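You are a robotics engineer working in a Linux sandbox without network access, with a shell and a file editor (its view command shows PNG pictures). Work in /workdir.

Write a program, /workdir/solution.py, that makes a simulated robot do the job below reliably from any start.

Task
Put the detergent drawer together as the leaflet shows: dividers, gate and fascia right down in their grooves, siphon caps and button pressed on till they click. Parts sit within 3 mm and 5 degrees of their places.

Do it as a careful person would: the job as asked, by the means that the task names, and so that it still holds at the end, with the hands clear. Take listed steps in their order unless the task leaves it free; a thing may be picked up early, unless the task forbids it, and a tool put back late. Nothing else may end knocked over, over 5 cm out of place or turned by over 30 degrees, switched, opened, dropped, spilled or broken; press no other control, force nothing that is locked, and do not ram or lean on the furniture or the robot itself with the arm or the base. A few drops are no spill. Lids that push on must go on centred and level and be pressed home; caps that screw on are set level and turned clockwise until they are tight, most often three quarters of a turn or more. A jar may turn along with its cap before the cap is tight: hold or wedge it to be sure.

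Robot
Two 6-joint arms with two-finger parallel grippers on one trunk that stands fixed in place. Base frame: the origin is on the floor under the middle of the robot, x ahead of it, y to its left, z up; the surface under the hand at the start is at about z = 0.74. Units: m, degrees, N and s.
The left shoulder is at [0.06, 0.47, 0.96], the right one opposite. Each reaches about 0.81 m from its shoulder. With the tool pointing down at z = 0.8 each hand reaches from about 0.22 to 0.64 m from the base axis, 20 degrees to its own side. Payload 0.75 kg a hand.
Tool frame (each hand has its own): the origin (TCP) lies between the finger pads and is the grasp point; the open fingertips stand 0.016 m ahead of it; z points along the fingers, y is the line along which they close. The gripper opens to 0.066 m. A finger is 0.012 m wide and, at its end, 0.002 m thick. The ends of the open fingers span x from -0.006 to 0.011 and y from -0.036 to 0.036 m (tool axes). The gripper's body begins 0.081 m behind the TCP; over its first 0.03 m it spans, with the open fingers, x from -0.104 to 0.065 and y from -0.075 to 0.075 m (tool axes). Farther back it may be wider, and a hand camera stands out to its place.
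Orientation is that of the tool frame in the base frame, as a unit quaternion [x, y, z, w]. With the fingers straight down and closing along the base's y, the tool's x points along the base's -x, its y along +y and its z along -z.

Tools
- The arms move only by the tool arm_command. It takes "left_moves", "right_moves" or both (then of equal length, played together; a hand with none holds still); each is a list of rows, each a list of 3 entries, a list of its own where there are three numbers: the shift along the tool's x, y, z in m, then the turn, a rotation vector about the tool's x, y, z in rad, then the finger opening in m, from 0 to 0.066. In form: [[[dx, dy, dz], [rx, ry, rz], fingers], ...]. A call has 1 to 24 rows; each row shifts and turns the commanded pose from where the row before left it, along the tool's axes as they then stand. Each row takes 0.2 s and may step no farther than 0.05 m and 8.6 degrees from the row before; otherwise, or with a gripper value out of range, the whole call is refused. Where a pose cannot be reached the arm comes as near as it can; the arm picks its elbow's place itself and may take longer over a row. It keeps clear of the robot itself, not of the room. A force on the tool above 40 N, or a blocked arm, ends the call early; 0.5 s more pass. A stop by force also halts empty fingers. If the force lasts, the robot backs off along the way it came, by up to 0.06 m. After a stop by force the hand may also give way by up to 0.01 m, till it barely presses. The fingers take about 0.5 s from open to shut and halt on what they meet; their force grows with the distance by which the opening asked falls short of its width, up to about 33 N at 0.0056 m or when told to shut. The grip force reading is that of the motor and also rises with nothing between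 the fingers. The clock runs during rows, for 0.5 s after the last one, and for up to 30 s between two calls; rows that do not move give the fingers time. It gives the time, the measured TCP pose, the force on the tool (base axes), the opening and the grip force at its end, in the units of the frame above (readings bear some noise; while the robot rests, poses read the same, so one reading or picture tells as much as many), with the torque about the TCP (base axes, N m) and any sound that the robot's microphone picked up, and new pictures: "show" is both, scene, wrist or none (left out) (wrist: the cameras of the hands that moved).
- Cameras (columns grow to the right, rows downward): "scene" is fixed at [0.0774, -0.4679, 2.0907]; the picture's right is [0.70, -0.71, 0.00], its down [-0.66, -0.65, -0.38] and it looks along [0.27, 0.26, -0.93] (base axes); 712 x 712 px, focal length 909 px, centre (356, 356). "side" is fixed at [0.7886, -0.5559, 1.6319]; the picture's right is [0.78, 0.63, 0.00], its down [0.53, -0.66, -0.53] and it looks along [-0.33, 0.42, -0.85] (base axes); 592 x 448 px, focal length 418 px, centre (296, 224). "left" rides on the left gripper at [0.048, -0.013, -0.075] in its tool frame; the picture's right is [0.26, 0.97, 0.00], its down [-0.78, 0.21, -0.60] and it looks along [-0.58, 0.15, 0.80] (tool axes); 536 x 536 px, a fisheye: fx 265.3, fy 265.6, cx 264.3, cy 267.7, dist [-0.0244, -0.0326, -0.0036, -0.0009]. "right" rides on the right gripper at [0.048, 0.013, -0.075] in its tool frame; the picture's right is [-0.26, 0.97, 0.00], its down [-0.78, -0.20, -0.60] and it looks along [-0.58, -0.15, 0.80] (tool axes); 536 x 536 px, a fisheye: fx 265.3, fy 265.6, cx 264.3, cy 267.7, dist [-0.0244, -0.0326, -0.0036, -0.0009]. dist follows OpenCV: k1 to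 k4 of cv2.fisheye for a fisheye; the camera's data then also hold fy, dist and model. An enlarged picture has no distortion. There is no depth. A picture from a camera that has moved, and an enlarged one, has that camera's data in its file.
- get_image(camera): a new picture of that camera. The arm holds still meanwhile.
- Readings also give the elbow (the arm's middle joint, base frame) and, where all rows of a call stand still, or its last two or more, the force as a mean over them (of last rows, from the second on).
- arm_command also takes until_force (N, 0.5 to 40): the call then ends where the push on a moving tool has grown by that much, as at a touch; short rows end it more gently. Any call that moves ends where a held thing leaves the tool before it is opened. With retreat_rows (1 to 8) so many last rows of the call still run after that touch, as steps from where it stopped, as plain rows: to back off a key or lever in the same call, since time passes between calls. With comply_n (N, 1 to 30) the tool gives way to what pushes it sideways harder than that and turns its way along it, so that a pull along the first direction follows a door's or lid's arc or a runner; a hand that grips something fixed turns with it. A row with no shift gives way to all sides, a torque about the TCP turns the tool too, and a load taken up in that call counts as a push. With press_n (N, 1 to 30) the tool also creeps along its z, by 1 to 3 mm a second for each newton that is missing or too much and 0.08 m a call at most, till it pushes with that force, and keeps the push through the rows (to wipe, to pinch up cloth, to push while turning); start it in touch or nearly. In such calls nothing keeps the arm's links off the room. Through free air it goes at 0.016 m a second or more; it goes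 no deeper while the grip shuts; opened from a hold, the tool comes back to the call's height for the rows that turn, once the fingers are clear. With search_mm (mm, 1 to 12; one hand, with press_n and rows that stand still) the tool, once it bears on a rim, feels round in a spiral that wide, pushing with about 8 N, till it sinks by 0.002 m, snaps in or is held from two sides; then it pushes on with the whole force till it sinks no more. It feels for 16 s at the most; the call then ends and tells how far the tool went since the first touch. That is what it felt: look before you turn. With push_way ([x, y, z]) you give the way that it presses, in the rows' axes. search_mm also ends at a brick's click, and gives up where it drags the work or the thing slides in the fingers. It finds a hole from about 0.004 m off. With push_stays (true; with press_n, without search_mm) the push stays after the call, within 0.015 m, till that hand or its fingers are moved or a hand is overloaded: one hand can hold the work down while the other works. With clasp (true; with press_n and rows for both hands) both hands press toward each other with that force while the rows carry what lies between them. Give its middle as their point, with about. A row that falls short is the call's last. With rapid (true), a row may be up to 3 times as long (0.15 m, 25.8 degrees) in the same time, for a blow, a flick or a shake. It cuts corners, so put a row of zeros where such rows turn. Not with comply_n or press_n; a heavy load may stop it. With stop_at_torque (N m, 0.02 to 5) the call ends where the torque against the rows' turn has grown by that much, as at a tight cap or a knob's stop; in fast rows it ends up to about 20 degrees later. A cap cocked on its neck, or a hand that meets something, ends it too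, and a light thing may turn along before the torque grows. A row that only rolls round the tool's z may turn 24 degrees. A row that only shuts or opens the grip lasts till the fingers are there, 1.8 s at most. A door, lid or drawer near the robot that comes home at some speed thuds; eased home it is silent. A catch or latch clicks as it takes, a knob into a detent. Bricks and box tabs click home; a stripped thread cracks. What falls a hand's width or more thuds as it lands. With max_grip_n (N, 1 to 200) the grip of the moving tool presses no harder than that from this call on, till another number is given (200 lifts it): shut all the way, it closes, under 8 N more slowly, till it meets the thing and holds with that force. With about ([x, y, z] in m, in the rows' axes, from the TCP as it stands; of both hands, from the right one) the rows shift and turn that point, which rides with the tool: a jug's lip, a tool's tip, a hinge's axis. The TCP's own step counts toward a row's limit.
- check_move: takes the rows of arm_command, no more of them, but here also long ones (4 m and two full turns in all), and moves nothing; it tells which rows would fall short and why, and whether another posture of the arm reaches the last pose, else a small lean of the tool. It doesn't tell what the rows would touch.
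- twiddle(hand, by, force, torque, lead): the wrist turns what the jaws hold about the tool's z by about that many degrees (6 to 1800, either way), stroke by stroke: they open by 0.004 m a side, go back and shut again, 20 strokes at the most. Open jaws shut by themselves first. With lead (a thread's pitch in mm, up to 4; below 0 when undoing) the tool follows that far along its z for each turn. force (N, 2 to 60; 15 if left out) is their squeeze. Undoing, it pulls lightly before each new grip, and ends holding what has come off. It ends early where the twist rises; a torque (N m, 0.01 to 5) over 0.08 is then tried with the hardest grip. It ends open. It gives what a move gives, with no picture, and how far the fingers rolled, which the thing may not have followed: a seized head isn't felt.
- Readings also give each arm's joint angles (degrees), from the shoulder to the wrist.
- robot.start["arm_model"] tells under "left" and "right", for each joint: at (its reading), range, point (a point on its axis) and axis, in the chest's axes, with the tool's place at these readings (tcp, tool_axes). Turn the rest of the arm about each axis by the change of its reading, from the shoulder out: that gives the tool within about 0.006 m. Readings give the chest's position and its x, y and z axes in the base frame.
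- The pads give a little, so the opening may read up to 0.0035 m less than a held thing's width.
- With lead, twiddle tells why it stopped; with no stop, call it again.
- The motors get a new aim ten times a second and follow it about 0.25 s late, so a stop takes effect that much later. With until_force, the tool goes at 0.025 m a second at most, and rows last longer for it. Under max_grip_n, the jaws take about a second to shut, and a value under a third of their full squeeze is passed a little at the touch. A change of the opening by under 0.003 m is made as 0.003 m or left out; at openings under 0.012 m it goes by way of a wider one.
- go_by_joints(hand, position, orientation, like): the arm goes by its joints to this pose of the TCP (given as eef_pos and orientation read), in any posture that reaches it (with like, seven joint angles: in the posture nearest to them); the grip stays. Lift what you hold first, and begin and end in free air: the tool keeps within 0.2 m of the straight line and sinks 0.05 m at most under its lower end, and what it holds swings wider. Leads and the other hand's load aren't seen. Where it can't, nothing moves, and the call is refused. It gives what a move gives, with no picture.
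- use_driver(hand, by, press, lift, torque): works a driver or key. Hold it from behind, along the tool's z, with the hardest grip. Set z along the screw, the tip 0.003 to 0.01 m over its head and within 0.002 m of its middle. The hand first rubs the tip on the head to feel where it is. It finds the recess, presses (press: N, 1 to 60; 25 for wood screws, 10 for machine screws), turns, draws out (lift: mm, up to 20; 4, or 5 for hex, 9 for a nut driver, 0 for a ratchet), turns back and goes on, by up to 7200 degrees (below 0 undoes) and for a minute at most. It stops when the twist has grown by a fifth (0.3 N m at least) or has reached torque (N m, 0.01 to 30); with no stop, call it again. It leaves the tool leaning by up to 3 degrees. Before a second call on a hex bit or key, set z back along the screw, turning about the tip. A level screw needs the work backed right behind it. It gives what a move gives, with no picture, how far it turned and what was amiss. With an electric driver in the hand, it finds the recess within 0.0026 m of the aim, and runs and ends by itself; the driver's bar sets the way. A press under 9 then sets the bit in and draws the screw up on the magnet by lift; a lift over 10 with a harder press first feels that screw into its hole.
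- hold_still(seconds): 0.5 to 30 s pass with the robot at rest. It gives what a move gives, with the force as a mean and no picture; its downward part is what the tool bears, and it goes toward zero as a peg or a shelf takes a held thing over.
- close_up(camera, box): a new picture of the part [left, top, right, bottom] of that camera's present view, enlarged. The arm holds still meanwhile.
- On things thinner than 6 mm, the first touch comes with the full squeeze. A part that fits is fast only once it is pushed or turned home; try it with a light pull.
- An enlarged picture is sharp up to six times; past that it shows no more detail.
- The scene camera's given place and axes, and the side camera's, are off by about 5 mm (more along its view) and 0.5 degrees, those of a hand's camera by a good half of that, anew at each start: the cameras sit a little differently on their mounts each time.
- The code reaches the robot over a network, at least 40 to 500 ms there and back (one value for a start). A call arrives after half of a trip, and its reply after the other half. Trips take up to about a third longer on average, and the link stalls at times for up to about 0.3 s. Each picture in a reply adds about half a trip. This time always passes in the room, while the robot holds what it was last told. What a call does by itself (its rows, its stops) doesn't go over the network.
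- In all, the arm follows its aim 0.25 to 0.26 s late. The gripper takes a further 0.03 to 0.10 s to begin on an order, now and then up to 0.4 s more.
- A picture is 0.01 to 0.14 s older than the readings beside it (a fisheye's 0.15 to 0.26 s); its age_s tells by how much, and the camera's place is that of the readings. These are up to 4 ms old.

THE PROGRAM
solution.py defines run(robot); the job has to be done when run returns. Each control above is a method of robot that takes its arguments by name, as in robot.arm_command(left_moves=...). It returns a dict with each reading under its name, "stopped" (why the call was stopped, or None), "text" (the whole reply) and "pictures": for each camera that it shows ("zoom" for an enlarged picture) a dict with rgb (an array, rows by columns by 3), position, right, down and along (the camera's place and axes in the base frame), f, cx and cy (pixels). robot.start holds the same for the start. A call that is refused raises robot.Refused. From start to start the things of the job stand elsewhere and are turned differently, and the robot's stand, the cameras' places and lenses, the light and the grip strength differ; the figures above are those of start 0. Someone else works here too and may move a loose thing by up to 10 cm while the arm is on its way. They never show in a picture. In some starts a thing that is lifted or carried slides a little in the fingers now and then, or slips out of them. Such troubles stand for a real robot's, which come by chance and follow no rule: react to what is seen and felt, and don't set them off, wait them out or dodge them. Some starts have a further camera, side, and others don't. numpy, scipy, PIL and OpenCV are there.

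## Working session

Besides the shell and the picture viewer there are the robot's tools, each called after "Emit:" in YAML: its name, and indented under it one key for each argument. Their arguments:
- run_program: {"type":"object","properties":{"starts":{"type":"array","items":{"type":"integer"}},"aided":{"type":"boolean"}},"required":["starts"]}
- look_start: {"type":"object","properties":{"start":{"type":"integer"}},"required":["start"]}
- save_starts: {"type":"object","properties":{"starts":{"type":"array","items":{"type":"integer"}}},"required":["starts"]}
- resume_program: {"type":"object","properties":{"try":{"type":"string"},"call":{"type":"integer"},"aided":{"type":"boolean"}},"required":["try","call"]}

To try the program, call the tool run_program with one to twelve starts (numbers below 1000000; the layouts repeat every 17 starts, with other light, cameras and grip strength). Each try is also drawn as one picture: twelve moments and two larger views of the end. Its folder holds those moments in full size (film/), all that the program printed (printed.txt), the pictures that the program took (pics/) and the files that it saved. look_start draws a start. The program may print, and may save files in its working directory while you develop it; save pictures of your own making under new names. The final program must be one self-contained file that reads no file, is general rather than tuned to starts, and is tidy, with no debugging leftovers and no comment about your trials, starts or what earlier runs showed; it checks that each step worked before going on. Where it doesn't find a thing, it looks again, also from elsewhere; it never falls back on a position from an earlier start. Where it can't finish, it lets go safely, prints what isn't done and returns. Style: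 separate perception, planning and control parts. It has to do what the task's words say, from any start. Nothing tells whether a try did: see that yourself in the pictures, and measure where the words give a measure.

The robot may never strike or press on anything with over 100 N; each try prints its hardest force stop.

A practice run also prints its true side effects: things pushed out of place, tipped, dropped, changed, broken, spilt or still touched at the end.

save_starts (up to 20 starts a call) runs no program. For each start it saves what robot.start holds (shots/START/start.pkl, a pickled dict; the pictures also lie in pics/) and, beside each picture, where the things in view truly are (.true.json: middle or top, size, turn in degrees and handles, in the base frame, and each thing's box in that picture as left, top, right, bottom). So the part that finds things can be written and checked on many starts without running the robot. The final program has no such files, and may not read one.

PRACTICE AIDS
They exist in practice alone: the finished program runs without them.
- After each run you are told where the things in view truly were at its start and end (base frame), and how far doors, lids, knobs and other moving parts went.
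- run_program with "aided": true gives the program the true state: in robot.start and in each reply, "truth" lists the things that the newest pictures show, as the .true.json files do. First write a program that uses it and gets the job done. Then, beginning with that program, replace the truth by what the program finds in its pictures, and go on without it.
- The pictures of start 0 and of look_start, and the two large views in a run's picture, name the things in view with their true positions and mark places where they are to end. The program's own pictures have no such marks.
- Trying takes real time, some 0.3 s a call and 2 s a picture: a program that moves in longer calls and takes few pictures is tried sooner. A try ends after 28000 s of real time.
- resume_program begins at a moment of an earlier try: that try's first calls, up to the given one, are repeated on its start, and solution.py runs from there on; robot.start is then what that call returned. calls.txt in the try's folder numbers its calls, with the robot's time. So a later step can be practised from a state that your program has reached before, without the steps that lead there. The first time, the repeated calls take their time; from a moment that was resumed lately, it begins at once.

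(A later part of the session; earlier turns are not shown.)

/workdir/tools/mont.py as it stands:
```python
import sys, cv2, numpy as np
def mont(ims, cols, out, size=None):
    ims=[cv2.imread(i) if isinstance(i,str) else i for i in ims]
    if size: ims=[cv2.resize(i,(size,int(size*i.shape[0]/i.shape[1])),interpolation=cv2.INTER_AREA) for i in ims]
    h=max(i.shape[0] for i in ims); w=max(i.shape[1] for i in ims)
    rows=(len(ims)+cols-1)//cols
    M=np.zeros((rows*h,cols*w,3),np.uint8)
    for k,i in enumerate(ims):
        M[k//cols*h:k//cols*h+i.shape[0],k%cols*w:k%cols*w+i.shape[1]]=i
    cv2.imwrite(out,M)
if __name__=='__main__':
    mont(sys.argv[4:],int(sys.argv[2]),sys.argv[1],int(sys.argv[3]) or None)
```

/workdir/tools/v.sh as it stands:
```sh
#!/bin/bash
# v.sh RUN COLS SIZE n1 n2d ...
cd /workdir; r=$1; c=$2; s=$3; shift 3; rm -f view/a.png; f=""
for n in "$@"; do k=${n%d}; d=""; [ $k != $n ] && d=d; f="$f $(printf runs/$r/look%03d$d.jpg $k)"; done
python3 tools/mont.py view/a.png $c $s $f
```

```bash
cd /workdir && tools/mk.sh exp/e21.py && wc -l solution.py && cat src/70_job.py
```

```text
3453 solution.py
# ======================================================================================
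# Control: the job
# ======================================================================================

class Job:
    def __init__(self, robot):
        self.robot, self.world = robot, World(robot)
        self.arms = [Arm(robot, "left"), Arm(robot, "right")]
        self.arms[0].partner, self.arms[1].partner = self.arms[::-1]
        self.steps, self.upset = leaflet_steps(), False

    # ---- getting about ----

    def go(self, arm, goal):
        """Takes one tool to a pose, with the other one out of the way."""
        if goal is not arm.rest:
            self.park(arm.partner)
        relief, arm.bound_for = Relief(self.world.obstacles()), goal
        goal = shifted(goal, Z * np.clip(relief.rise(goal[None], arm.opening, 4)[0] + 0.006, 0, 0.1))
        arm.trim = np.zeros(6)
        arm.follow(plan_way(arm, goal, relief), exact=False)

    def park(self, arm):
        if gap(arm.tool(), arm.rest)[0] > 0.04:
            self.go(arm, arm.rest)

    def find_mount(self, arm):
        views, widths = [], []
        for opening in (0.02, 0.045):
            arm.grip(opening)
            views.append(arm.camera.view(apply(arm.tool(), box((-0.02, 0.02), (-0.035, 0.035), (0, 0.02))), arm.width))
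            widths.append(arm.width)
        arm.camera.find_mount(views, widths)

    def see(self, arm, points, thing, **options):
        """Looks, and makes sure that a thing is there."""
        clear = 0.18 if thing.name == "button" else 0.28
        views = self.world.look(arm, points, **options)
        if thing.score < clear and "sought" not in options:
            views = self.world.look(arm, points, sought=thing, **options)
        if thing.score < clear:
            raise Trouble("the %s is not where it was" % thing.name)
        return views

    def post_watcher(self, holder):
        """Brings the free hand to where it sees the held part from the side; tells whether it got there."""
        watcher, drawer = holder.partner, self.world.drawer
        way = not watcher.holds and plan_side_view(watcher, holder, Relief(self.world.obstacles()))
        if not way:
            return False
        watcher.opening = WIDEST
        try:
            watcher.follow(way)
        except Trouble:
            note("watcher stopped")  #DEV
            self.free_hand(watcher)
            return False
        self.world.look(watcher, drawer.corners())
        return drawer.score > 0.35

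    # ---- taking and letting go ----

    def inspect(self, plan):
        """Has a close look at what is to be taken."""
        arm, thing = plan.arm, plan.thing
        arm.grip(WIDEST)
        self.go(arm, shifted(thing.pose() @ plan.grip, 0.07 * Z))
        region = cube(apply(thing.pose(), plan.grip[:3, 3]), 0.07)
        if thing.name in ("cap", "button"):
            self.world.look(arm, region, sought=thing)
            region = cube(thing.middle(), 0.035)
        self.see(arm, region, thing, sought=thing, doubted=True)
        if thing.name == "cap" and thing.lies():
            self.see_ends(arm, thing)
        thing.square_up()

    def see_ends(self, arm, cap):
        """Looks at a lying cap from beyond either end till it is clear which one is open."""
        for tool in plan_end_views(arm, cap):
            if cap.certainty < 0.7:
                self.go(arm, tool)
                self.world.look(arm, cube(cap.middle(), 0.06), cap.corners(), sought=cap, doubted=True)

    def take(self, plan):
        """Shuts the fingers on a thing, unless a last look shows that it lies otherwise; tells whether it did."""
        arm, thing, world = plan.arm, plan.thing, self.world
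        note("take", thing.name, arm.side, round(plan.quality, 2), "lean", lean(thing.pose() @ plan.grip).round(), plan.grip[:3, 3] / MM, plan.width, plan.room)  #DEV

        def grip(height=0.0):
            return shifted(thing.pose() @ plan.grip, height * Z)

        def lies_otherwise(**options):
            expected = grip()
            self.see(arm, cube(apply(grip(), FINGERTIP), 0.035), thing, **options)
            return not close_to(expected, grip(), 0.02, 15)

        if not close_to(arm.tool(), grip(0.07), 0.015, 5):
            self.go(arm, grip(0.07))
        arm.grip(plan.width + plan.room)
        arm.line(grip(0.028))
        doubted = thing.score < 0.45 or thing.name in ("button", "fascia")
        if lies_otherwise(sought=thing, doubted=doubted) or Relief(world.obstacles()).hand_rise(grip()[None], 0) > 0:
            note("lies otherwise")  #DEV
            arm.lift(0.045)
            return False
        clear = max(thing.corners()[:, 2].max() - apply(grip(), FINGERTIP)[2], 0.004) + 0.004
        arm.aim(grip(min(clear, 0.018)), -Z, FINGERTIP, 0.8)
        if lies_otherwise():
            note("lies otherwise")  #DEV
            arm.lift(0.06)
            return False
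        if not self.lower_fingers(arm, grip()):
            raise Trouble("the fingers do not get to the %s" % thing.name)
        arm.grip(0)
        note("gripped", difference(arm.tool() @ pose(FINGERTIP), grip() @ pose(FINGERTIP))[:3] / MM, arm.width)  #DEV
        if not arm.has(plan.width):
            arm.grip(plan.width + plan.room)
            raise Trouble("the fingers missed the %s" % thing.name)
        thing.grip, thing.may_seat, thing.astray = plan.grip, plan.seats, False
        arm.holds, arm.held_width = thing, plan.width
        thing.as_gripped = thing.between_pads(inverse(arm.tool()) @ thing.pose())
        thing.attach(arm.frame, thing.as_gripped)
        return True

    @staticmethod
    def lower_fingers(arm, goal):
        """Brings the open fingers down to a pose, or onto the floor just above it; tells whether they got there."""
        trim, height, short = arm.trim, 0.0, 0.0
        for tries in range(8):
            miss = arm.aim(shifted(goal, height * Z), -Z, FINGERTIP, 0.6)
            blocked = norm(miss) > 0.005 and norm(arm.force()) > 18
            if blocked or np.abs(miss @ goal[:3, :3]).max() < (1.1 + tries / 6) * MM:
                break
            if short > 0.0015 and -miss[2] > 0.75 * short:
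                arm.trim, height, short = trim, height - miss[2], 0.0
                note("floor", height / MM)  #DEV
                if height > 0.0045:
                    return False
            else:
                short = -miss[2]
        return norm(miss) < 0.004

    def pick_up(self, plan):
        arm, thing = plan.arm, plan.thing
        if not self.take(plan):
            return False
        if not self.draw_out(arm, 0.04):
            self.let_go(arm)
            raise Trouble("the %s sticks in its holder" % thing.name)
        self.world.look(arm, cube(thing.middle(), 0.06), thing.corners(), sought=thing, aloft=True)
        if not arm.has(plan.width):
            raise Trouble("the %s slipped from the fingers" % thing.name)
        return True

    def let_go(self, arm, parent=None):
        """Opens the fingers and lifts them off; what they held is then fixed to the parent frame."""
        thing = arm.holds
        T = thing.pose() if parent is None else inverse(parent.world()) @ thing.pose()
        thing.attach(parent, T)
        thing.grip, arm.holds = None, None
        arm.grip(arm.held_width + ROOM_TO_LEAVE)
        arm.lift(0.035)

    def draw_out(self, arm, least=0.0):
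        """Lifts the held part out of what it is in, lowering both if that comes along; tells whether it is free."""
        start, holder = arm.tool(), self.world.holder_of(arm.holds)
        depth = max(holder.corners()[:, 2].max() - arm.holds.corners()[:, 2].min(), 0) if holder else 0
        heights = [depth + 0.008] * bool(depth > 0.004) + [max(depth + 0.02, least)]

        def free_at(height):
            arm.line(shifted(start, height * Z), 0.03, exact=False)
            return not holder or not self.world.hangs(holder, arm.view(holder.corners()), start, arm.tool())

        for tries in range(3):
            if all(map(free_at, heights)):
                return True
            arm.line(start, 0.02)
        return False

    # ---- the three kinds of move ----

    def slide(self, plan):
        """Slides the drawer along the table."""
        arm, drawer = plan.arm, plan.thing
        note("slide to", plan.goal[:2, 3], heading(plan.goal[:3, 0]), len(plan.way))  #DEV
        if not self.take(plan):
            return
        start = drawer.pose()
        tools = [shifted(T, 0.0015 * Z) @ inverse(drawer.frame.T) for T in [start] + plan.way[1:]]
        arm.follow([arm.calibration.joints_for(between(a, b, share))
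                    for a, b in zip(tools, tools[1:]) for share in (1 / 3, 2 / 3, 1)])
        self.let_go(arm)
        drawer.frame.T = flat_pose(*drawer.pose()[:2, 3], TABLE, heading(drawer.pose()[:3, 0]))
        arm.grip(WIDEST)
        self.see(arm, drawer.corners(), drawer, sought=drawer)
        note("slid to", drawer.pose()[:2, 3], heading(drawer.pose()[:3, 0]))  #DEV

    def set_down(self, plan):
        """Puts the held part on the table, to take it anew."""
        arm, thing, world = plan.arm, plan.thing, self.world
        note("set down at", plan.goal[:3, 3], plan.goal[2, :3])  #DEV

        def tool(height):
            return shifted(plan.goal, height * Z) @ inverse(thing.frame.T)

        self.go(arm, tool(0.03))
        world.look(arm, cube(thing.middle() - 0.03 * Z, 0.1), thing.corners(), sought=thing, aloft=True)
        if gap(arm.tool(), tool(0.03))[1] > 60:
            raise Trouble("the %s is the other way round" % thing.name)
        arm.aim(tool(0.006), -Z, FINGERTIP, 0.9)
        arm.aim(tool(-0.001), -Z, FINGERTIP, 0.0, back=0.009)
        self.let_go(arm)
        levelled = turned(thing.pose(), level(thing.pose()), thing.middle())
        thing.frame.T = come_to_rest(thing.kind, levelled, slabs(world.things))
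        arm.grip(WIDEST)
        self.see(arm, cube(thing.middle(), 0.1), thing, sought=thing, doubted=True)
        thing.square_up()

    def insert(self, step, plan):
        """Starts the held part in its guide, slides it down as far as the fingers have room, and lets go."""
        arm, thing, drawer = plan.arm, plan.thing, self.world.drawer
        entry = Entry(step, plan, drawer)

        def look(**options):
            views = self.see(arm, entry.region(), drawer, detail=entry.detail(), **options)
            if watched and entry.depth() < 0.01:
                self.world.watch(arm.partner, thing, views[-1])
            note("rel", (entry.feet_from(entry.goal) - step.entry * Z).ravel() / MM, round(entry.off_line(), 1))  #DEV
            if not arm.has(arm.held_width):
                raise Trouble("the %s slipped from the fingers" % thing.name)

        step.goal = entry.goal
        for each in self.arms:
            each.heard_click = False
        self.go(arm, entry.tool_aloft())
        checkpoint(self, "hover", plan=plan)  #DEV
        watched = False
        for attempt in range(8):
            if attempt < 2 and step.tries and not watched:
                watched = self.post_watcher(arm)
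            step.tries += 1
            look(sought=drawer, aloft=not watched)
            thing.may_seat &= gap(thing.frame.T, thing.as_gripped)[1] < 25
            if not thing.may_seat:
                raise Trouble("the %s is not the right way round in the fingers" % thing.name)
            note("try", step.tries, entry.approach.low / MM, watched)  #DEV
            self.line_up(arm, entry, look)
            if self.enter(arm, entry, look) and self.descend(arm, entry, look) or not self.draw_out(arm):
                break
            entry.vary()
            arm.line(entry.tool_aloft(), exact=False)
        else:
            thing.may_seat = not step.clicks
            raise Trouble("the %s does not enter its guide" % step.name)
        self.let_go(arm, drawer.frame)
        thing.frame.T, thing.seated, step.thing = step.goal, True, thing
        self.park(arm.partner)
        checkpoint(self, "released", plan=plan)  #DEV

    @staticmethod
    def line_up(arm, entry, look):
        """Comes at the guide anew till the part stands just before it, and in line with it."""
        pivot = apply(entry.thing.frame.T, entry.feet.mean(0))
        arm.aim(entry.tool_before(0.009), entry.way(), pivot, 0.9)
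        look()
        for tries in range(14):
            arm.aim(entry.tool_before(0.003 / -entry.approach.way[2]), entry.way(), pivot, 0.45)
            if entry.off_line() < 1 + tries / 14:
                look()
                if entry.off_line() < 1.15 + tries / 14:
                    return

    @staticmethod
    def enter(arm, entry, look):
        """Goes on into the mouth of the guide; tells whether the part is in it."""
        arm.advance(entry.way() * (entry.feet_from(entry.mouth)[0, 2] + entry.approach.depth) / -entry.approach.way[2])
        look(sought=entry.drawer)
        for least in (-0.001, 0.0025, 0.0035):
            if entry.depth() < 0.0015 and entry.depths().max() > least and not entry.tips_over():
                arm.advance(-0.003 * Z)
                look()
        return entry.depth() > 0.0015 and entry.in_guide() and not entry.hangs()

    def descend(self, arm, entry, look):
        """Slides the part down as far as the fingers have room; tells whether it may be let go."""
        step, around = entry.step, Relief(self.world.obstacles())
        tool = entry.tool_for(entry.goal)
        rise = max(around.rise(tool[None], arm.held_width + room, 2)[0] for room in (0, ROOM_TO_LEAVE))
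        rise = np.clip(rise, step.rests_at + 0.0005, step.release)
        note("down", rise)  #DEV
        if step.clicks:
            arm.advance(Z * min(rise + entry.depth() - step.entry, 0))
            look()  #DEV
            return True
        arm.line(entry.tool_for(shifted(entry.goal, rise * Z)), 0.02)
        look(sought=entry.drawer)
        return entry.depth() > min(0.012, 0.3 * step.entry) and entry.in_guide()

    # ---- making sure ----

    def off_seat(self, arm, thing, seat):
        """Looks at a part in the drawer; tells how far it is from its seat: sideways and at its highest corner."""
        drawer, thing.frame.T = self.world.drawer, seat
        self.see(arm, cube(thing.middle(), 0.06), drawer, sought=drawer, checked=thing)
        moves = apply(thing.frame.T, thing.kind.corners) - apply(seat, thing.kind.corners)
        note("off seat", thing.name, round(thing.score, 2), moves.mean(0) / MM, moves[:, 2].max() / MM)  #DEV
        return norm(moves.mean(0)[:2]), moves[:, 2].max()

    def clicked(self):
        return any(arm.heard_click for arm in self.arms)

    def press(self, step):
        """Pushes a part down with the shut fingertips, harder till it is home; tells the arm, and whether it is."""
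        world, thing = self.world, step.thing

        def top():
            return apply(thing.pose(), thing.kind.top)

        def over(height):
            return shifted(tool, top() + height * Z - apply(tool, FINGERTIP))

        arm, tool = plan_press(self.arms, thing, Relief(world.obstacles()))
        self.go(arm, over(0.035))
        arm.grip(0)
        self.off_seat(arm, thing, step.goal)
        arm.aim(over(0.012), -Z, FINGERTIP, 0.8)
        self.see(arm, cube(top(), 0.05), world.drawer)
        for tries in range(6):
            arm.aim(over(0.004), -Z, FINGERTIP, 0.6)
            if norm((apply(arm.tool(), FINGERTIP) - top())[:2]) < (1.3 + tries / 3) * MM:
                break
        before = apply(arm.tool(), FINGERTIP)  #DEV
        for force in (9, 16, 23, 30) if step.clicks else (6, 12, 18):
            arm.press(force, 2)
            proud = (apply(arm.tool(), FINGERTIP) - apply(world.drawer.pose() @ step.goal, thing.kind.top))[2]
            note("pressed", force, lean(tool).round(), (apply(arm.tool(), FINGERTIP) - before) / MM, arm.force(), "proud", round(proud / MM, 1))  #DEV
            home = self.clicked() if step.clicks else proud < 0.004
            if home:
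                break
        arm.advance(0.05 * Z, 0.05)
        arm.anchor()
        arm.line(over(0.035), exact=False)
        return arm, home

    def secure(self, arm, step):
        """Checks the part that was put in, and presses it home if it needs that.

        Seen from above, a plate's height is known only roughly; in doubt it is pressed and felt.
        """
        felt_home = False
        for tries in range(3):
            if tries or not arm:
                arm, felt_home = self.press(step)
            aside, above = self.off_seat(arm, step.thing, step.goal)
            looks_home = step.thing.score > 0.2 and aside < 0.002 and above < max(0.002, 0.16 * step.entry * felt_home)
            if self.clicked() if step.clicks else looks_home:
                step.thing.frame.T, step.done = step.goal, True
                return
        raise Trouble("the %s is not right down" % step.name)

    def look_in_seat(self, step):
        """A part that was lost over its guide may have dropped into it."""
        world, thing = self.world, Thing(step.name, step.goal)
        thing.attach(world.drawer.frame, step.goal)
        thing.seated = True
        others = [t for t in world.things
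                  if t.seated or t.name != step.name or norm((t.middle() - thing.middle())[:2]) > 0.03]
        arm, tool = plan_press(self.arms, thing, Relief(world.obstacles()))
        arm.grip(WIDEST)
        self.go(arm, shifted(tool, 0.04 * Z))
        before, world.things = world.things, others + [thing]
        try:
            if self.off_seat(arm, thing, step.goal)[0] < 0.002 and thing.score > 0.35:
                step.thing = thing
        finally:
            if not step.thing:
                world.things = before
        step.goal = step.thing and step.goal

    # ---- the whole ----

    def do(self, step):
        """Gets a step's part into the drawer, sliding that or setting the part down on the way if need be."""
        done = []
        while len(done) < 10:
            what, plan = plan_next(self.world, self.arms, self.steps, step, done)
            done.append(what)
            if what == "slide":
                self.inspect(plan)
                self.slide(plan)
                continue
            if not plan.arm.holds:
                self.inspect(plan)
                aim = step if what == "seat" else None
                plan = plan_again(self.world, plan, aim)
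                plan = plan and self.pick_up(plan) and plan_again(self.world, plan, aim)
            if plan and what != "seat":
                self.set_down(plan)
            elif plan:
                self.insert(step, plan)
                self.secure(plan.arm, step)
                checkpoint(self, "done " + step.name)  #DEV
                return
        raise Trouble("the %s does not get to its place" % step.name)

    def make_sure_of(self, name):
        """Sees to it that a loose part of this name is known; looks again, more closely and from elsewhere."""
        world, parts = self.world, [step.name for step in self.steps]

        if not world.loose(name):
            self.start_afresh(zoom=5)
        for arm, tool in plan_search(world, self.arms) if not world.loose(name) else ():
            arm.grip(WIDEST)
            self.go(arm, tool)
            world.search_from(arm, parts)
            if world.loose(name):
                break
        if not world.loose(name):
            raise Trouble("the %s is nowhere to be seen" % name)

    def prepare(self):
        for arm in self.arms:
            arm.anchor()
            self.find_mount(arm)
            self.park(arm)
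        self.world.survey([step.name for step in self.steps])

    def free_hand(self, arm):
        """After a mishap: lifts a hand clear; it keeps a part that it still holds."""
        if not arm.anchored:
            arm.anchor()
        thing = arm.holds
        if thing and (thing.name == "drawer" or not arm.has(arm.held_width)
                      or self.world.holder_of(thing) and not self.draw_out(arm)):
            self.let_go(arm)
        elif not thing and arm.width > arm.opening + 0.0007:
            arm.grip(arm.width + ROOM_TO_LEAVE)
        if apply(arm.tool(), FINGERTIP)[2] < TABLE + 0.12:
            arm.lift(0.06, 0.04)
        self.park(arm)

    def start_afresh(self, zoom=3):
        for arm in sorted(self.arms, key=lambda arm: -arm.tool()[2, 3]):
            self.free_hand(arm)
        self.world.survey([step.name for step in self.steps], zoom)

    def put_away(self):
        """Sets down whatever part is in a hand."""
        for arm in self.arms:
            if arm.holds:
                plan = plan_putting_away(self.world, arm)
                self.set_down(plan)

    def persist(self, action, tries):
        """Tries an action till it goes through, starting afresh after each mishap; tells whether it did."""
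        for attempt in range(tries):
            try:
                if self.upset:
                    self.start_afresh(zoom=3 + attempt // 2 % 2)
                self.upset = False
                action()
                return True
            except Exception as trouble:
                if not isinstance(trouble, Trouble): note(__import__("traceback").format_exc())  #DEV
                note("TROUBLE", trouble)  #DEV
                print(trouble)
                self.upset = True
                for arm in self.arms:
                    arm.snags += [arm.bound_for] * (arm.bound_for is not arm.rest)
                    arm.bound_for = arm.rest
                checkpoint(self, "trouble")  #DEV
        return False

    def carry_out(self, step):
        if step.goal is not None and not step.thing and not any(arm.holds for arm in self.arms):
            self.look_in_seat(step)
        if step.thing:
            plan = step.name == "fascia" and plan_freeing(self.world, self.arms, step)
            if plan:
                self.inspect(plan)
                self.slide(plan)
            self.secure(None, step)
        else:
            self.make_sure_of(step.name)
            self.do(step)

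    def run(self):
        self.persist(self.prepare, 3)
        checkpoint(self, "surveyed")  #DEV
        self.carry_on()

    def carry_on(self):
        for step in self.steps:
            if not step.done and not self.persist(lambda: self.carry_out(step), 9):
                break
        self.persist(self.put_away, 3)
        self.persist(self.start_afresh, 2)
        missing = [step.name for step in self.steps if not step.done]
        print("Not done: " + ", ".join(missing) if missing else "The drawer is put together.")
```

Emit:
run_program:
  starts: [167,168,169,170,171,172,173,174]

```text
start 167: the program ran to its end; ended at 1096 s after 529 calls; force stops 0; side effects: none; picture: runs/063_start167/film.png
truly, at the start (base frame, m): detergent drawer middle [0.561, -0.126, 0.764], turned -165.0 degrees; long divider middle [0.629, -0.443, 0.771], turned -94.0 degrees; short divider middle [0.591, 0.116, 0.771], turned -92.0 degrees; short divider middle [0.589, 0.051, 0.771], turned -92.0 degrees; liquid gate middle [0.48, 0.087, 0.776], turned -92.0 degrees; softener cover middle [0.549, -0.437, 0.759], turned -94.0 degrees; drawer fascia middle [0.566, 0.291, 0.754], turned 67.0 degrees; siphon cap middle [0.41, -0.364, 0.748], turned 176.0 degrees; siphon cap middle [0.474, -0.431, 0.769], turned -94.0 degrees; release button middle [0.518, -0.584, 0.748], turned -16.0 degrees; divider board middle [0.541, 0.122, 0.75], turned -92.0 degrees; siphon board middle [0.544, -0.437, 0.751], turned -94.0 degrees
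truly, at the end (base frame, m): detergent drawer middle [0.522, -0.099, 0.764], turned -3.0 degrees; long divider middle [0.522, -0.099, 0.766], turned -4.0 degrees; short divider middle [0.487, -0.068, 0.766], turned 176.0 degrees; short divider middle [0.561, -0.073, 0.766], turned 176.0 degrees; liquid gate middle [0.51, -0.126, 0.771], turned 177.0 degrees; softener cover middle [0.562, -0.073, 0.792], turned -3.0 degrees; drawer fascia middle [0.404, -0.092, 0.775], turned -3.0 degrees; siphon cap middle [0.598, -0.075, 0.766], turned 34.0 degrees; siphon cap middle [0.524, -0.071, 0.766], turned -114.0 degrees; release button middle [0.619, -0.133, 0.785], turned -4.0 degrees
The drawer is put together.

start 168: the program ran to its end; ended at 1512 s after 695 calls; force stops 0; side effects: none; picture: runs/063_start168/film.png
truly, at the start (base frame, m): detergent drawer middle [0.479, -0.132, 0.764], turned 39.0 degrees; long divider middle [0.552, -0.422, 0.771], turned -91.0 degrees; short divider middle [0.53, 0.155, 0.771], turned -93.0 degrees; short divider middle [0.527, 0.09, 0.771], turned -93.0 degrees; liquid gate middle [0.419, 0.127, 0.776], turned -93.0 degrees; softener cover middle [0.476, -0.445, 0.759], turned 91.0 degrees; drawer fascia middle [0.467, 0.273, 0.784], turned 68.0 degrees; siphon cap middle [0.359, -0.31, 0.757], turned 107.0 degrees; siphon cap middle [0.357, -0.404, 0.757], turned 38.0 degrees; release button middle [0.354, -0.495, 0.757], turned 47.0 degrees; siphon board middle [0.449, -0.401, 0.751], turned -87.0 degrees; divider board middle [0.481, 0.162, 0.75], turned -93.0 degrees
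truly, at the end (base frame, m): detergent drawer middle [0.471, -0.098, 0.764], turned 7.0 degrees; long divider middle [0.471, -0.098, 0.766], turned 7.0 degrees; short divider middle [0.431, -0.075, 0.766], turned -172.0 degrees; short divider middle [0.505, -0.065, 0.766], turned -172.0 degrees; liquid gate middle [0.465, -0.128, 0.771], turned -173.0 degrees; softener cover middle [0.505, -0.065, 0.792], turned -173.0 degrees; drawer fascia middle [0.354, -0.114, 0.775], turned 7.0 degrees; siphon cap middle [0.541, -0.061, 0.766], turned 127.0 degrees; siphon cap middle [0.468, -0.07, 0.766], turned -168.0 degrees; release button middle [0.572, -0.113, 0.785], turned 7.0 degrees
the drawer is not where it was
the cap is not where it was
the right arm was stopped: stopped in row 19 (right hand): the held thing left the tool; the commanded pose is now the measured one
the left arm was stopped: stopped in row 7 (left hand): the held thing left the tool; the commanded pose is now the measured one
The drawer is put together.

start 169: the program ran to its end; ended at 1389 s after 559 calls; force stops 0; side effects: none; picture: runs/063_start169/film.png
truly, at the start (base frame, m): detergent drawer middle [0.448, -0.152, 0.764], turned 139.0 degrees; long divider middle [0.52, -0.438, 0.771], turned -90.0 degrees; short divider middle [0.504, 0.108, 0.771], turned -94.0 degrees; short divider middle [0.499, 0.044, 0.771], turned -94.0 degrees; liquid gate middle [0.392, 0.084, 0.776], turned -94.0 degrees; softener cover middle [0.44, -0.438, 0.759], turned -90.0 degrees; drawer fascia middle [0.457, 0.213, 0.784], turned 96.0 degrees; siphon cap middle [0.303, -0.318, 0.748], turned -167.0 degrees; siphon cap middle [0.335, -0.431, 0.757], turned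 164.0 degrees; release button middle [0.339, -0.551, 0.757], turned 83.0 degrees; siphon board middle [0.435, -0.438, 0.751], turned -90.0 degrees; divider board middle [0.455, 0.117, 0.75], turned -94.0 degrees; drawer leaflet middle [0.716, -0.246, 0.873], turned -84.0 degrees
truly, at the end (base frame, m): detergent drawer middle [0.412, -0.121, 0.764], turned 0.0 degrees; long divider middle [0.412, -0.121, 0.766], turned 0.0 degrees; short divider middle [0.376, -0.093, 0.766], turned 179.0 degrees; short divider middle [0.45, -0.092, 0.766], turned 180.0 degrees; liquid gate middle [0.402, -0.149, 0.771], turned -180.0 degrees; softener cover middle [0.449, -0.093, 0.792], turned 0.0 degrees; drawer fascia middle [0.294, -0.121, 0.775], turned 0.0 degrees; siphon cap middle [0.413, -0.093, 0.766], turned 166.0 degrees; siphon cap middle [0.487, -0.093, 0.766], turned -4.0 degrees; release button middle [0.511, -0.149, 0.785], turned 1.0 degrees
The drawer is put together.

start 170: the program ran to its end; ended at 1231 s after 524 calls; force stops 0; side effects: none; picture: runs/063_start170/film.png
truly, at the start (base frame, m): detergent drawer middle [0.49, -0.169, 0.764], turned 8.0 degrees; long divider middle [0.589, -0.429, 0.771], turned -89.0 degrees; short divider middle [0.52, 0.149, 0.771], turned -93.0 degrees; short divider middle [0.517, 0.084, 0.771], turned -93.0 degrees; liquid gate middle [0.408, 0.121, 0.776], turned -93.0 degrees; softener cover middle [0.509, -0.43, 0.759], turned -89.0 degrees; drawer fascia middle [0.473, 0.219, 0.784], turned -93.0 degrees; siphon cap middle [0.454, -0.34, 0.757], turned 35.0 degrees; siphon cap middle [0.428, -0.386, 0.757], turned -33.0 degrees; release button middle [0.367, -0.494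, 0.748], turned -157.0 degrees; divider board middle [0.47, 0.156, 0.75], turned -93.0 degrees; siphon board middle [0.504, -0.43, 0.751], turned -89.0 degrees
truly, at the end (base frame, m): detergent drawer middle [0.459, -0.079, 0.764], turned -2.0 degrees; long divider middle [0.46, -0.079, 0.766], turned -2.0 degrees; short divider middle [0.499, -0.052, 0.766], turned 178.0 degrees; short divider middle [0.424, -0.05, 0.766], turned 178.0 degrees; liquid gate middle [0.448, -0.107, 0.771], turned -3.0 degrees; softener cover middle [0.498, -0.053, 0.792], turned -2.0 degrees; drawer fascia middle [0.342, -0.074, 0.775], turned -2.0 degrees; siphon cap middle [0.535, -0.054, 0.766], turned -13.0 degrees; siphon cap middle [0.461, -0.051, 0.766], turned 58.0 degrees; release button middle [0.557, -0.111, 0.785], turned -3.0 degrees
The drawer is put together.

start 171: the program ran to its end; ended at 1186 s after 494 calls; force stops 0; side effects: none; picture: runs/063_start171/film.png
truly, at the start (base frame, m): detergent drawer middle [0.469, -0.045, 0.764], turned 58.0 degrees; long divider middle [0.574, -0.352, 0.771], turned -99.0 degrees; short divider middle [0.55, 0.217, 0.771], turned -88.0 degrees; short divider middle [0.553, 0.152, 0.771], turned -88.0 degrees; liquid gate middle [0.442, 0.18, 0.776], turned -88.0 degrees; softener cover middle [0.495, -0.339, 0.759], turned -99.0 degrees; drawer fascia middle [0.498, 0.283, 0.784], turned -88.0 degrees; siphon cap middle [0.372, -0.262, 0.754], turned 176.0 degrees; siphon cap middle [0.386, -0.297, 0.757], turned 26.0 degrees; release button middle [0.355, -0.371, 0.754], turned -66.0 degrees; divider board middle [0.5, 0.22, 0.75], turned -88.0 degrees; siphon board middle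 [0.49, -0.338, 0.751], turned -99.0 degrees
truly, at the end (base frame, m): detergent drawer middle [0.427, -0.051, 0.764], turned -82.0 degrees; long divider middle [0.427, -0.051, 0.766], turned -82.0 degrees; short divider middle [0.46, -0.085, 0.766], turned 98.0 degrees; short divider middle [0.45, -0.012, 0.766], turned 98.0 degrees; liquid gate middle [0.398, -0.045, 0.771], turned -82.0 degrees; softener cover middle [0.46, -0.084, 0.792], turned -82.0 degrees; drawer fascia middle [0.411, 0.065, 0.775], turned -82.0 degrees; siphon cap middle [0.465, -0.122, 0.766], turned -162.0 degrees; siphon cap middle [0.455, -0.049, 0.766], turned -75.0 degrees; release button middle [0.413, -0.153, 0.785], turned 98.0 degrees
The drawer is put together.

start 172: the program ran to its end; ended at 1029 s after 525 calls; force stops 0; side effects: none; picture: runs/063_start172/film.png
truly, at the start (base frame, m): detergent drawer middle [0.501, -0.12, 0.764], turned -17.0 degrees; long divider middle [0.59, -0.431, 0.771], turned -93.0 degrees; short divider middle [0.519, 0.165, 0.771], turned -95.0 degrees; short divider middle [0.513, 0.1, 0.771], turned -95.0 degrees; liquid gate middle [0.406, 0.142, 0.776], turned -95.0 degrees; softener cover middle [0.528, -0.368, 0.759], turned -92.0 degrees; drawer fascia middle [0.511, 0.263, 0.784], turned -96.0 degrees; siphon cap middle [0.389, -0.355, 0.757], turned -49.0 degrees; siphon cap middle [0.303, -0.442, 0.748], turned 12.0 degrees; release button middle [0.401, -0.491, 0.757], turned -175.0 degrees; divider board middle [0.47, 0.175, 0.75], turned -95.0 degrees
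truly, at the end (base frame, m): detergent drawer middle [0.416, -0.101, 0.764], turned -89.0 degrees; long divider middle [0.416, -0.1, 0.766], turned -89.0 degrees; short divider middle [0.445, -0.138, 0.766], turned -89.0 degrees; short divider middle [0.443, -0.064, 0.766], turned -89.0 degrees; liquid gate middle [0.387, -0.091, 0.771], turned -89.0 degrees; softener cover middle [0.445, -0.137, 0.792], turned 91.0 degrees; drawer fascia middle [0.414, 0.017, 0.775], turned -89.0 degrees; siphon cap middle [0.444, -0.101, 0.766], turned 13.0 degrees; siphon cap middle [0.445, -0.175, 0.766], turned 137.0 degrees; release button middle [0.39, -0.2, 0.785], turned -89.0 degrees
the right arm was stopped: stopped in row 13 (right hand): the held thing left the tool; the commanded pose is now the measured one
The drawer is put together.

start 173: the program ran to its end; ended at 1791 s after 895 calls; force stops 0; side effects: dd siphon0 on the floor; picture: runs/063_start173/film.png
truly, at the start (base frame, m): detergent drawer middle [0.459, -0.142, 0.764], turned 178.0 degrees; long divider middle [0.556, -0.439, 0.771], turned -91.0 degrees; short divider middle [0.535, 0.117, 0.771], turned -90.0 degrees; short divider middle [0.535, 0.052, 0.771], turned -90.0 degrees; liquid gate middle [0.425, 0.084, 0.776], turned -90.0 degrees; softener cover middle [0.476, -0.437, 0.759], turned -91.0 degrees; drawer fascia middle [0.556, 0.274, 0.775], turned 97.0 degrees; siphon cap middle [0.356, -0.342, 0.757], turned -94.0 degrees; siphon cap middle [0.366, -0.424, 0.757], turned -126.0 degrees; release button middle [0.445, -0.557, 0.757], turned -63.0 degrees; divider board middle [0.485, 0.122, 0.75], turned -90.0 degrees; siphon board middle [0.471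, -0.437, 0.751], turned -91.0 degrees; drawer leaflet middle [0.734, -0.198, 0.873], turned -90.0 degrees
truly, at the end (base frame, m): detergent drawer middle [0.473, -0.149, 0.764], turned -62.0 degrees; long divider middle [0.473, -0.149, 0.766], turned -62.0 degrees; short divider middle [0.481, -0.104, 0.766], turned 119.0 degrees; short divider middle [0.516, -0.169, 0.766], turned 119.0 degrees; liquid gate middle [0.444, -0.154, 0.771], turned 118.0 degrees; softener cover middle [0.481, -0.439, 0.759], turned -91.0 degrees; drawer fascia middle [0.556, 0.274, 0.775], turned 97.0 degrees; siphon cap middle [0.12, -0.237, 0.008], turned 171.0 degrees; siphon cap middle [0.498, -0.137, 0.766], turned -147.0 degrees; release button middle [0.45, -0.559, 0.757], turned -62.0 degrees
the cap is not where it was
the cap is nowhere to be seen
the cap is nowhere to be seen
the cap is nowhere to be seen
the cap is nowhere to be seen
the cap is nowhere to be seen
the cap is nowhere to be seen
the cap is nowhere to be seen
the cap is nowhere to be seen
Not done: cap, cover, button, fascia

start 174: the program ran to its end; ended at 1115 s after 532 calls; force stops 0; side effects: none; picture: runs/063_start174/film.png
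truly, at the start (base frame, m): detergent drawer middle [0.476, -0.039, 0.764], turned -138.0 degrees; long divider middle [0.491, -0.379, 0.771], turned -85.0 degrees; short divider middle [0.48, 0.217, 0.771], turned -92.0 degrees; short divider middle [0.478, 0.152, 0.771], turned -92.0 degrees; liquid gate middle [0.369, 0.187, 0.776], turned -92.0 degrees; softener cover middle [0.415, -0.382, 0.759], turned -102.0 degrees; drawer fascia middle [0.454, 0.334, 0.784], turned 98.0 degrees; siphon cap middle [0.357, -0.227, 0.757], turned -162.0 degrees; siphon cap middle [0.313, -0.299, 0.757], turned -99.0 degrees; release button middle [0.329, -0.45, 0.757], turned 147.0 degrees; divider board middle [0.43, 0.223, 0.75], turned -92.0 degrees; siphon board middle [0.418, -0.33, 0.751], turned -86.0 degrees; drawer leaflet middle [0.721, -0.141, 0.873], turned -89.0 degrees
truly, at the end (base frame, m): detergent drawer middle [0.387, -0.033, 0.764], turned -88.0 degrees; long divider middle [0.387, -0.033, 0.766], turned -88.0 degrees; short divider middle [0.416, -0.07, 0.766], turned 92.0 degrees; short divider middle [0.413, 0.004, 0.766], turned -88.0 degrees; liquid gate middle [0.358, -0.024, 0.771], turned -88.0 degrees; softener cover middle [0.416, -0.069, 0.792], turned 92.0 degrees; drawer fascia middle [0.383, 0.085, 0.775], turned -88.0 degrees; siphon cap middle [0.417, -0.107, 0.766], turned -14.0 degrees; siphon cap middle [0.415, -0.033, 0.766], turned 25.0 degrees; release button middle [0.362, -0.133, 0.785], turned -88.0 degrees
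The drawer is put together.
```

```bash
cd /workdir && grep -n "TROUBLE\|checkpoint\|done " runs/063_start173/notes.txt | head -40; cat tools/n.sh; wc -l runs/063_start173/notes.txt
```

```text
21:[21 18s] checkpoint surveyed
35:[42 95s] checkpoint hover
58:[58 123s] checkpoint released
61:[59 123s] checkpoint done long divider
96:[101 228s] checkpoint hover
119:[116 253s] checkpoint released
122:[117 253s] checkpoint done short divider
138:[139 304s] checkpoint hover
160:[154 330s] checkpoint released
174:[171 366s] checkpoint done short divider
189:[191 418s] checkpoint hover
244:[233 495s] checkpoint released
248:[234 495s] checkpoint done gate
271:[266 568s] checkpoint hover
290:[284 591s] checkpoint released
304:[296 612s] checkpoint done cap
321:[318 666s] TROUBLE the cap is not where it was
322:[318 666s] checkpoint trouble
366:[387 814s] TROUBLE the cap is nowhere to be seen
367:[387 814s] checkpoint trouble
411:[459 958s] TROUBLE the cap is nowhere to be seen
412:[459 958s] checkpoint trouble
456:[531 1098s] TROUBLE the cap is nowhere to be seen
457:[531 1098s] checkpoint trouble
501:[598 1231s] TROUBLE the cap is nowhere to be seen
502:[598 1231s] checkpoint trouble
546:[665 1364s] TROUBLE the cap is nowhere to be seen
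547:[665 1364s] checkpoint trouble
591:[737 1499s] TROUBLE the cap is nowhere to be seen
592:[737 1499s] checkpoint trouble
636:[809 1636s] TROUBLE the cap is nowhere to be seen
637:[809 1636s] checkpoint trouble
681:[876 1769s] TROUBLE the cap is nowhere to be seen
682:[876 1769s] checkpoint trouble
#!/bin/bash
# n.sh RUN FROM TO : condensed notes
awk -v a=${2:-0} -v b=${3:-99999} '{c=substr($1,2)+0; if($1 ~ /^\[[0-9]/){k=(c>=a&&c<=b)} if(k)print}' /workdir/runs/$1/notes.txt | grep -v "${X:-  aim\|find\| look \|in hand\|checkpoint [^t]\|mount\|cap end\|survey}" | sed 's/np.float64//g; s/  */ /g; s/\([0-9]\.[0-9][0-9][0-9]\)[0-9]*/\1/g' | cut -c1-${W:-170}
698 runs/063_start173/notes.txt
```

View /workdir/runs/063_start173/film.png

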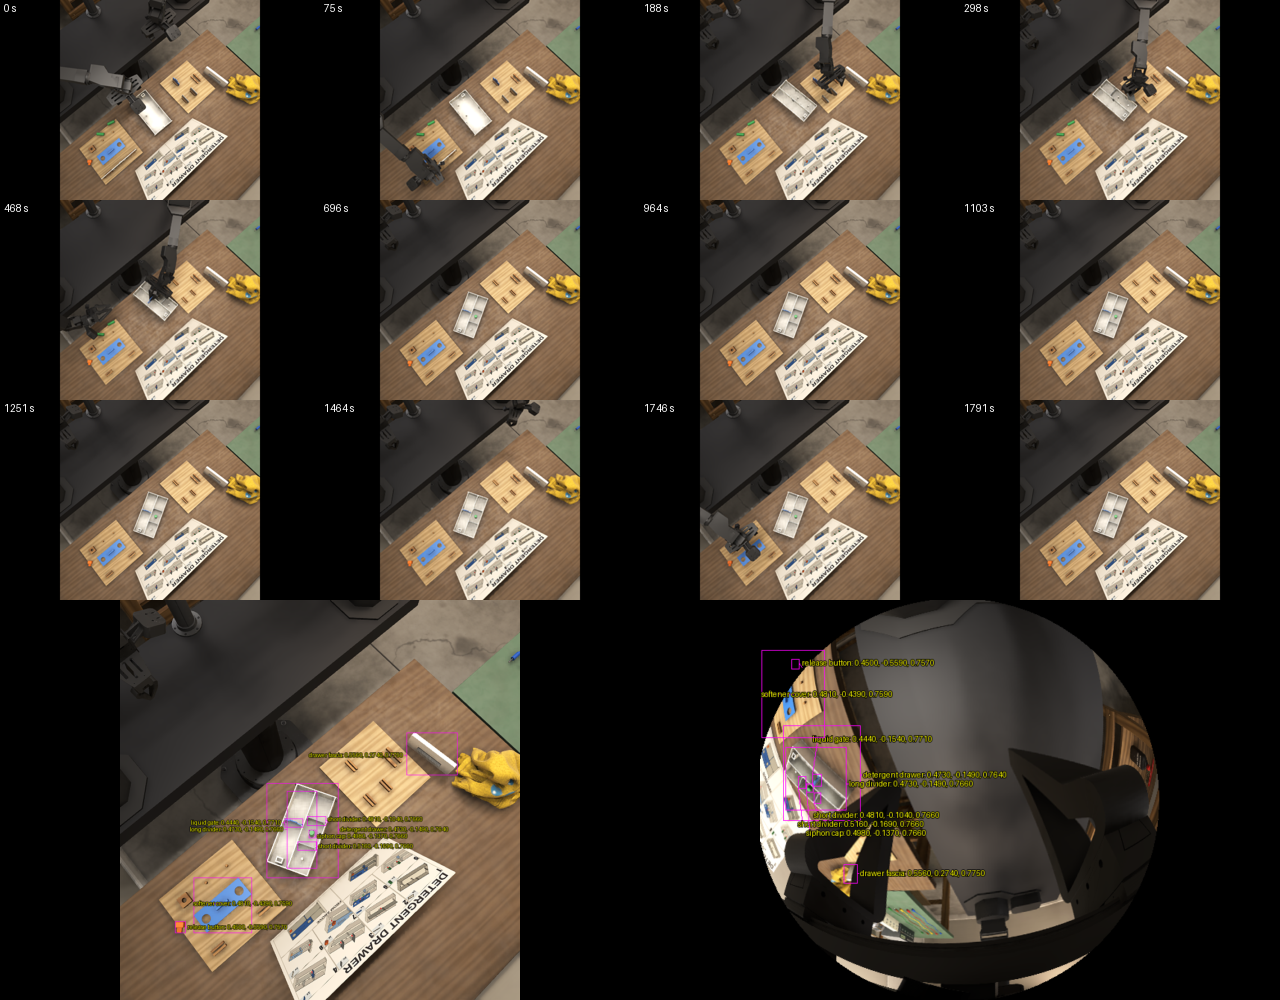

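```bash
cd /workdir && X='  aim\|in hand\|checkpoint [^t]\|mount' W=200 tools/n.sh 063_start173 234 330; ls runs/063_start173 | grep look | grep jpg | sed -n 55,90p | tr '\n' ' '
```

```text
[234 495s] look 59 [ 0.38 0.09 -0.46 0.02 0.38 0.15] drawe:0.79 sipho:0.80 divid:0.67 cover:0.48 gate:0.45 cap:0.60 cap:0.69 long :0.48 short:0.25
[234 495s] cap end 0 0.3 0.73 0.52 0.05 0.13
[234 495s] off seat gate 0.45 [-0.23 0.09 -0.83] -0.771
[234 495s] next cap -3.8 -4.1 best -2.9
[240 522s] look 60 [-1.98 -2.01 0.84 0.18 -0.17 0.44] drawe:0.60 sipho:0.85 cover:0.75 cap:0.75 cap:0.58
[241 522s] look 61 [ 1.09 1.58 -1.17 -0.05 0.02 -0.1 ] sipho:0.79 cover:0.81 cap:0.76 cap:0.73
[241 522s] cap end 40 0.9 0.51 0.42 0.39 0.96
[244 526s] look 62 [-0.3 0.66 1.9 0.74 -1.14 0.27] sipho:0.31 cover:0.68 cap:0.38 cap:0.79
[244 526s] cap end 0 0.46 0.49 0.61 0.35 0.47
[247 529s] look 63 [ 0.48 0.02 0.06 -0. 0.03 0.01] sipho:0.26 cover:0.57 cap:0.00 cap:0.76
[247 529s] take cap right -4.18 lean 44.0 [ 5.8 -0. 38.76] 0.016 0.013
[251 537s] look 64 [-0.5 -1.07 0.37 0.12 0.26 0.09] sipho:0.63 cover:0.75 cap:0.73 cap:0.73
[253 539s] look 65 [ 0.45 -0.33 -0.76 -0.25 -0.04 -0.26] sipho:0.69 cover:0.76 cap:0.72 cap:0.70
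[258 549s] gripped [-2.65 0.85 -1.59] 0.014
[259 551s] SOUND ['heard: thud, thud']
[260 551s] hangs 19 [61. 38. 0. 23. 60. 0. 0. 0. 1. 0.]
[262 554s] hangs 37 [102. -0. -0. 20. 102. 0. 1. 1. 1. 0.]
[264 554s] lengthwise drawer [-4.18 -0.03] [ 6. 9. 13. 27. 29. 24. 16. 12. 11. 8. 6.]
[264 554s] look 66 [-1.29 -4.3 -0.63 0.22 0.05 0.19] drawe:0.62 sipho:0.71 cover:0.71 gate:0.51 cap:0.74 cap:0.00 long :0.45
[268 568s] look 67 [-0.51 -0.4 0.61 0.07 -0.3 0.14] drawe:0.55 divid:0.75 gate:0.17 cap:0.88 long :0.42 fasci:0.21 short:0.61 short:0.71
[268 568s] rel [-3.93 4.11 32.95 -3.93 4.11 32.95] 5.9
[268 568s] try 1 [0. 0. 0.] False
[271 572s] look 68 [-0.08 -0.03 -0.14 -0.01 0.01 -0.03] drawe:0.59 divid:0.81 gate:0.20 cap:0.77 long :0.60 short:0.76 short:0.81
[271 572s] rel [0.27 0.68 8.4 0.27 0.68 8.4 ] 1.0
[276 579s] look 69 [ 0.06 0.13 -0.4 -0.05 -0.09 -0.09] drawe:0.58 divid:0.80 gate:0.21 cap:0.67 long :0.56 short:0.69 short:0.83
[276 579s] rel [-0. 0.68 2.8 -0. 0.68 2.8 ] 1.0
[279 582s] look 70 [-0.12 -0.33 0.45 0.05 -0.04 0.09] drawe:0.54 divid:0.64 gate:0.22 cap:0.78 long :0.60 short:0.74 short:0.75
[279 582s] rel [ 0.66 2.19 -5.67 0.66 2.19 -5.67] 3.1
[279 582s] down 0.004
[282 586s] look 71 [-0.62 -0.29 -0.08 0.01 0.24 0.04] drawe:0.29 divid:0.49 gate:0.32 cap:0.81 long :0.40 short:0.67
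[282 586s] rel [ 0.56 0.27 -22.72 0.56 0.27 -22.72] 0.8
[285 591s] look 72 [ 0.6 0.17 -0.28 0.06 -0.01 0.12] drawe:0.65 divid:0.78 gate:0.22 cap:0.41 long :0.62 short:0.66 short:0.74
[285 591s] off seat cap 0.41 [0.14 0.03 1.24] 1.346
[288 598s] look 73 [-0.05 0.05 0.3 0.01 0.13 -0.09] drawe:0.71 divid:0.84 gate:0.43 cap:0.28 long :0.60 fasci:0.43 short:0.46 short:0.57
[288 598s] faces [0.44 0.35] 0.05 0.25
[288 598s] off seat cap 0.28 [0.13 0.08 0.29] 0.302
[290 602s] look 74 [-0.16 -0.05 -0.36 0.07 0.04 -0.06] drawe:0.67 divid:0.84 gate:0.44 cap:0.28 long :0.60 fasci:0.41 short:0.49 short:0.54
[290 602s] faces [0.4 0.31] 0.05 0.25
[292 607s] SOUND ['heard: snap']
[292 607s] pressed 9 6.0 [ 1.41 2.54 -4.64] [-0.43 -0.58 9.86] proud 0.2
[296 612s] look 75 [ 0.04 -0.12 -0.04 -0.07 -0.03 -0.04] drawe:0.72 divid:0.85 gate:0.45 cap:0.29 long :0.59 fasci:0.21 short:0.49 short:0.58
[296 612s] off seat cap 0.29 [0.18 0.08 0.09] 0.107
[296 612s] next cap -5.4 -8.9 best -3.3
[296 612s] station [ 0.48 -0.15] -62 -3.9 -3.8
[299 627s] look 76 [ 0.13 -0.28 0.21 -0.09 0.27 0.02] drawe:0.80 divid:0.77 gate:0.69 long :0.62 fasci:0.22
[299 627s] slide to [ 0.48 -0.15] -62.331 8
[299 627s] take drawer right -6.75 lean 0.0 [-113.5 -25.2 46. ] 0.003 0.013
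[302 632s] look 77 [-0.04 -0.01 0.11 -0.01 0.09 -0. ] drawe:0.86 gate:0.71 long :0.51
[304 635s] look 78 [ 0.04 -0. -0.3 -0.02 0.11 -0.04] drawe:0.85 gate:0.71 long :0.55
[307 641s] gripped [-1.12 -0.96 -0.33] 0.002
[313 652s] look 79 [ 1.57 2.32 0.03 -0.05 -0.1 0.45] drawe:0.79 sipho:0.81 divid:0.83 gate:0.63 long :0.48
[313 652s] slid to [ 0.48 -0.15] -62.419
[313 652s] next cap -3.8 -3.8 best -3.3
[317 666s] look 80 [ 1.33 -2.82 -1.96 0.7 0.15 0.32] drawe:0.70 sipho:0.74 cover:0.84 cap:0.04 butto:0.00 long :0.41
[318 666s] look 81 [-0.07 0.05 0.05 -0.08 -0.01 0.03] sipho:0.91 cap:0.04
[318 666s] TROUBLE the cap is not where it was
[318 666s] checkpoint trouble
[330 679s] find siphon board 0.69 [ 0.48 -0.44 0.75] [-0. 0. 1.]
[330 679s] find divider board 0.76 [0.49 0.12 0.75] [-0. -0. 1.]
[330 679s] find leaflet 0.64 [ 0.72 -0.2 0.87] [-0. 0. 1.]
[330 679s] find cover 0.78 [ 0.48 -0.44 0.76] [-0. -0. 1.]
[330 679s] find cap 0.01 [0.71 0.49 0.75] [-1. -0. 0.]
[330 679s] find button 0.64 [ 0.45 -0.56 0.76] [-1. -0.02 0.02]
[330 679s] find fascia 0.72 [0.56 0.27 0.78] [-0. -0.01 1. ]
[330 679s] survey [('drawer', (0.74)), ('gate', 0.0), ('cap', 0.0), ('long divider', 0.0), ('short divider', 0.0), ('short divider', 0.0), ('divider board', (0.76)), ('siphon board', (0.69)), ('leafle
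look051.jpg look051d.jpg look052.jpg look053.jpg look053d.jpg look054.jpg look055.jpg look055d.jpg look056.jpg look057.jpg look057d.jpg look058.jpg look059.jpg look060.jpg look061.jpg look062.jpg look062d.jpg look063.jpg look063d.jpg look064.jpg look065.jpg look066.jpg look066d.jpg look067.jpg look067d.jpg look068.jpg look068d.jpg look069.jpg look069d.jpg look070.jpg look070d.jpg look071.jpg look071d.jpg look072.jpg look073.jpg look074.jpg 
```

```bash
cd /workdir && tools/v.sh 063_start173 3 520 60 61 62 63 64 65 66 && sed -n 236,266p runs/063_start173/calls.txt | cut -c1-220
```

```text
236 507.9 s arm_command
237 511.9 s arm_command
238 517.7 s arm_command
239 522.1 s arm_command
240 522.2 s close_up
241 523.2 s close_up
242 526.3 s arm_command
243 526.4 s close_up
244 526.5 s close_up
245 529.0 s arm_command
246 529.1 s close_up
247 529.2 s close_up
248 533.9 s arm_command
249 535.0 s arm_command
250 537.2 s arm_command
251 537.3 s close_up
252 539.8 s arm_command
253 539.9 s close_up
254 542.3 s arm_command
255 544.3 s arm_command
256 546.3 s arm_command
257 548.3 s arm_command
258 549.5 s arm_command
259 551.7 s arm_command
260 551.7 s close_up
261 554.6 s arm_command
262 554.7 s close_up
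263 555.5 s close_up
264 555.6 s close_up
265 563.4 s arm_command
266 568.2 s arm_command
```

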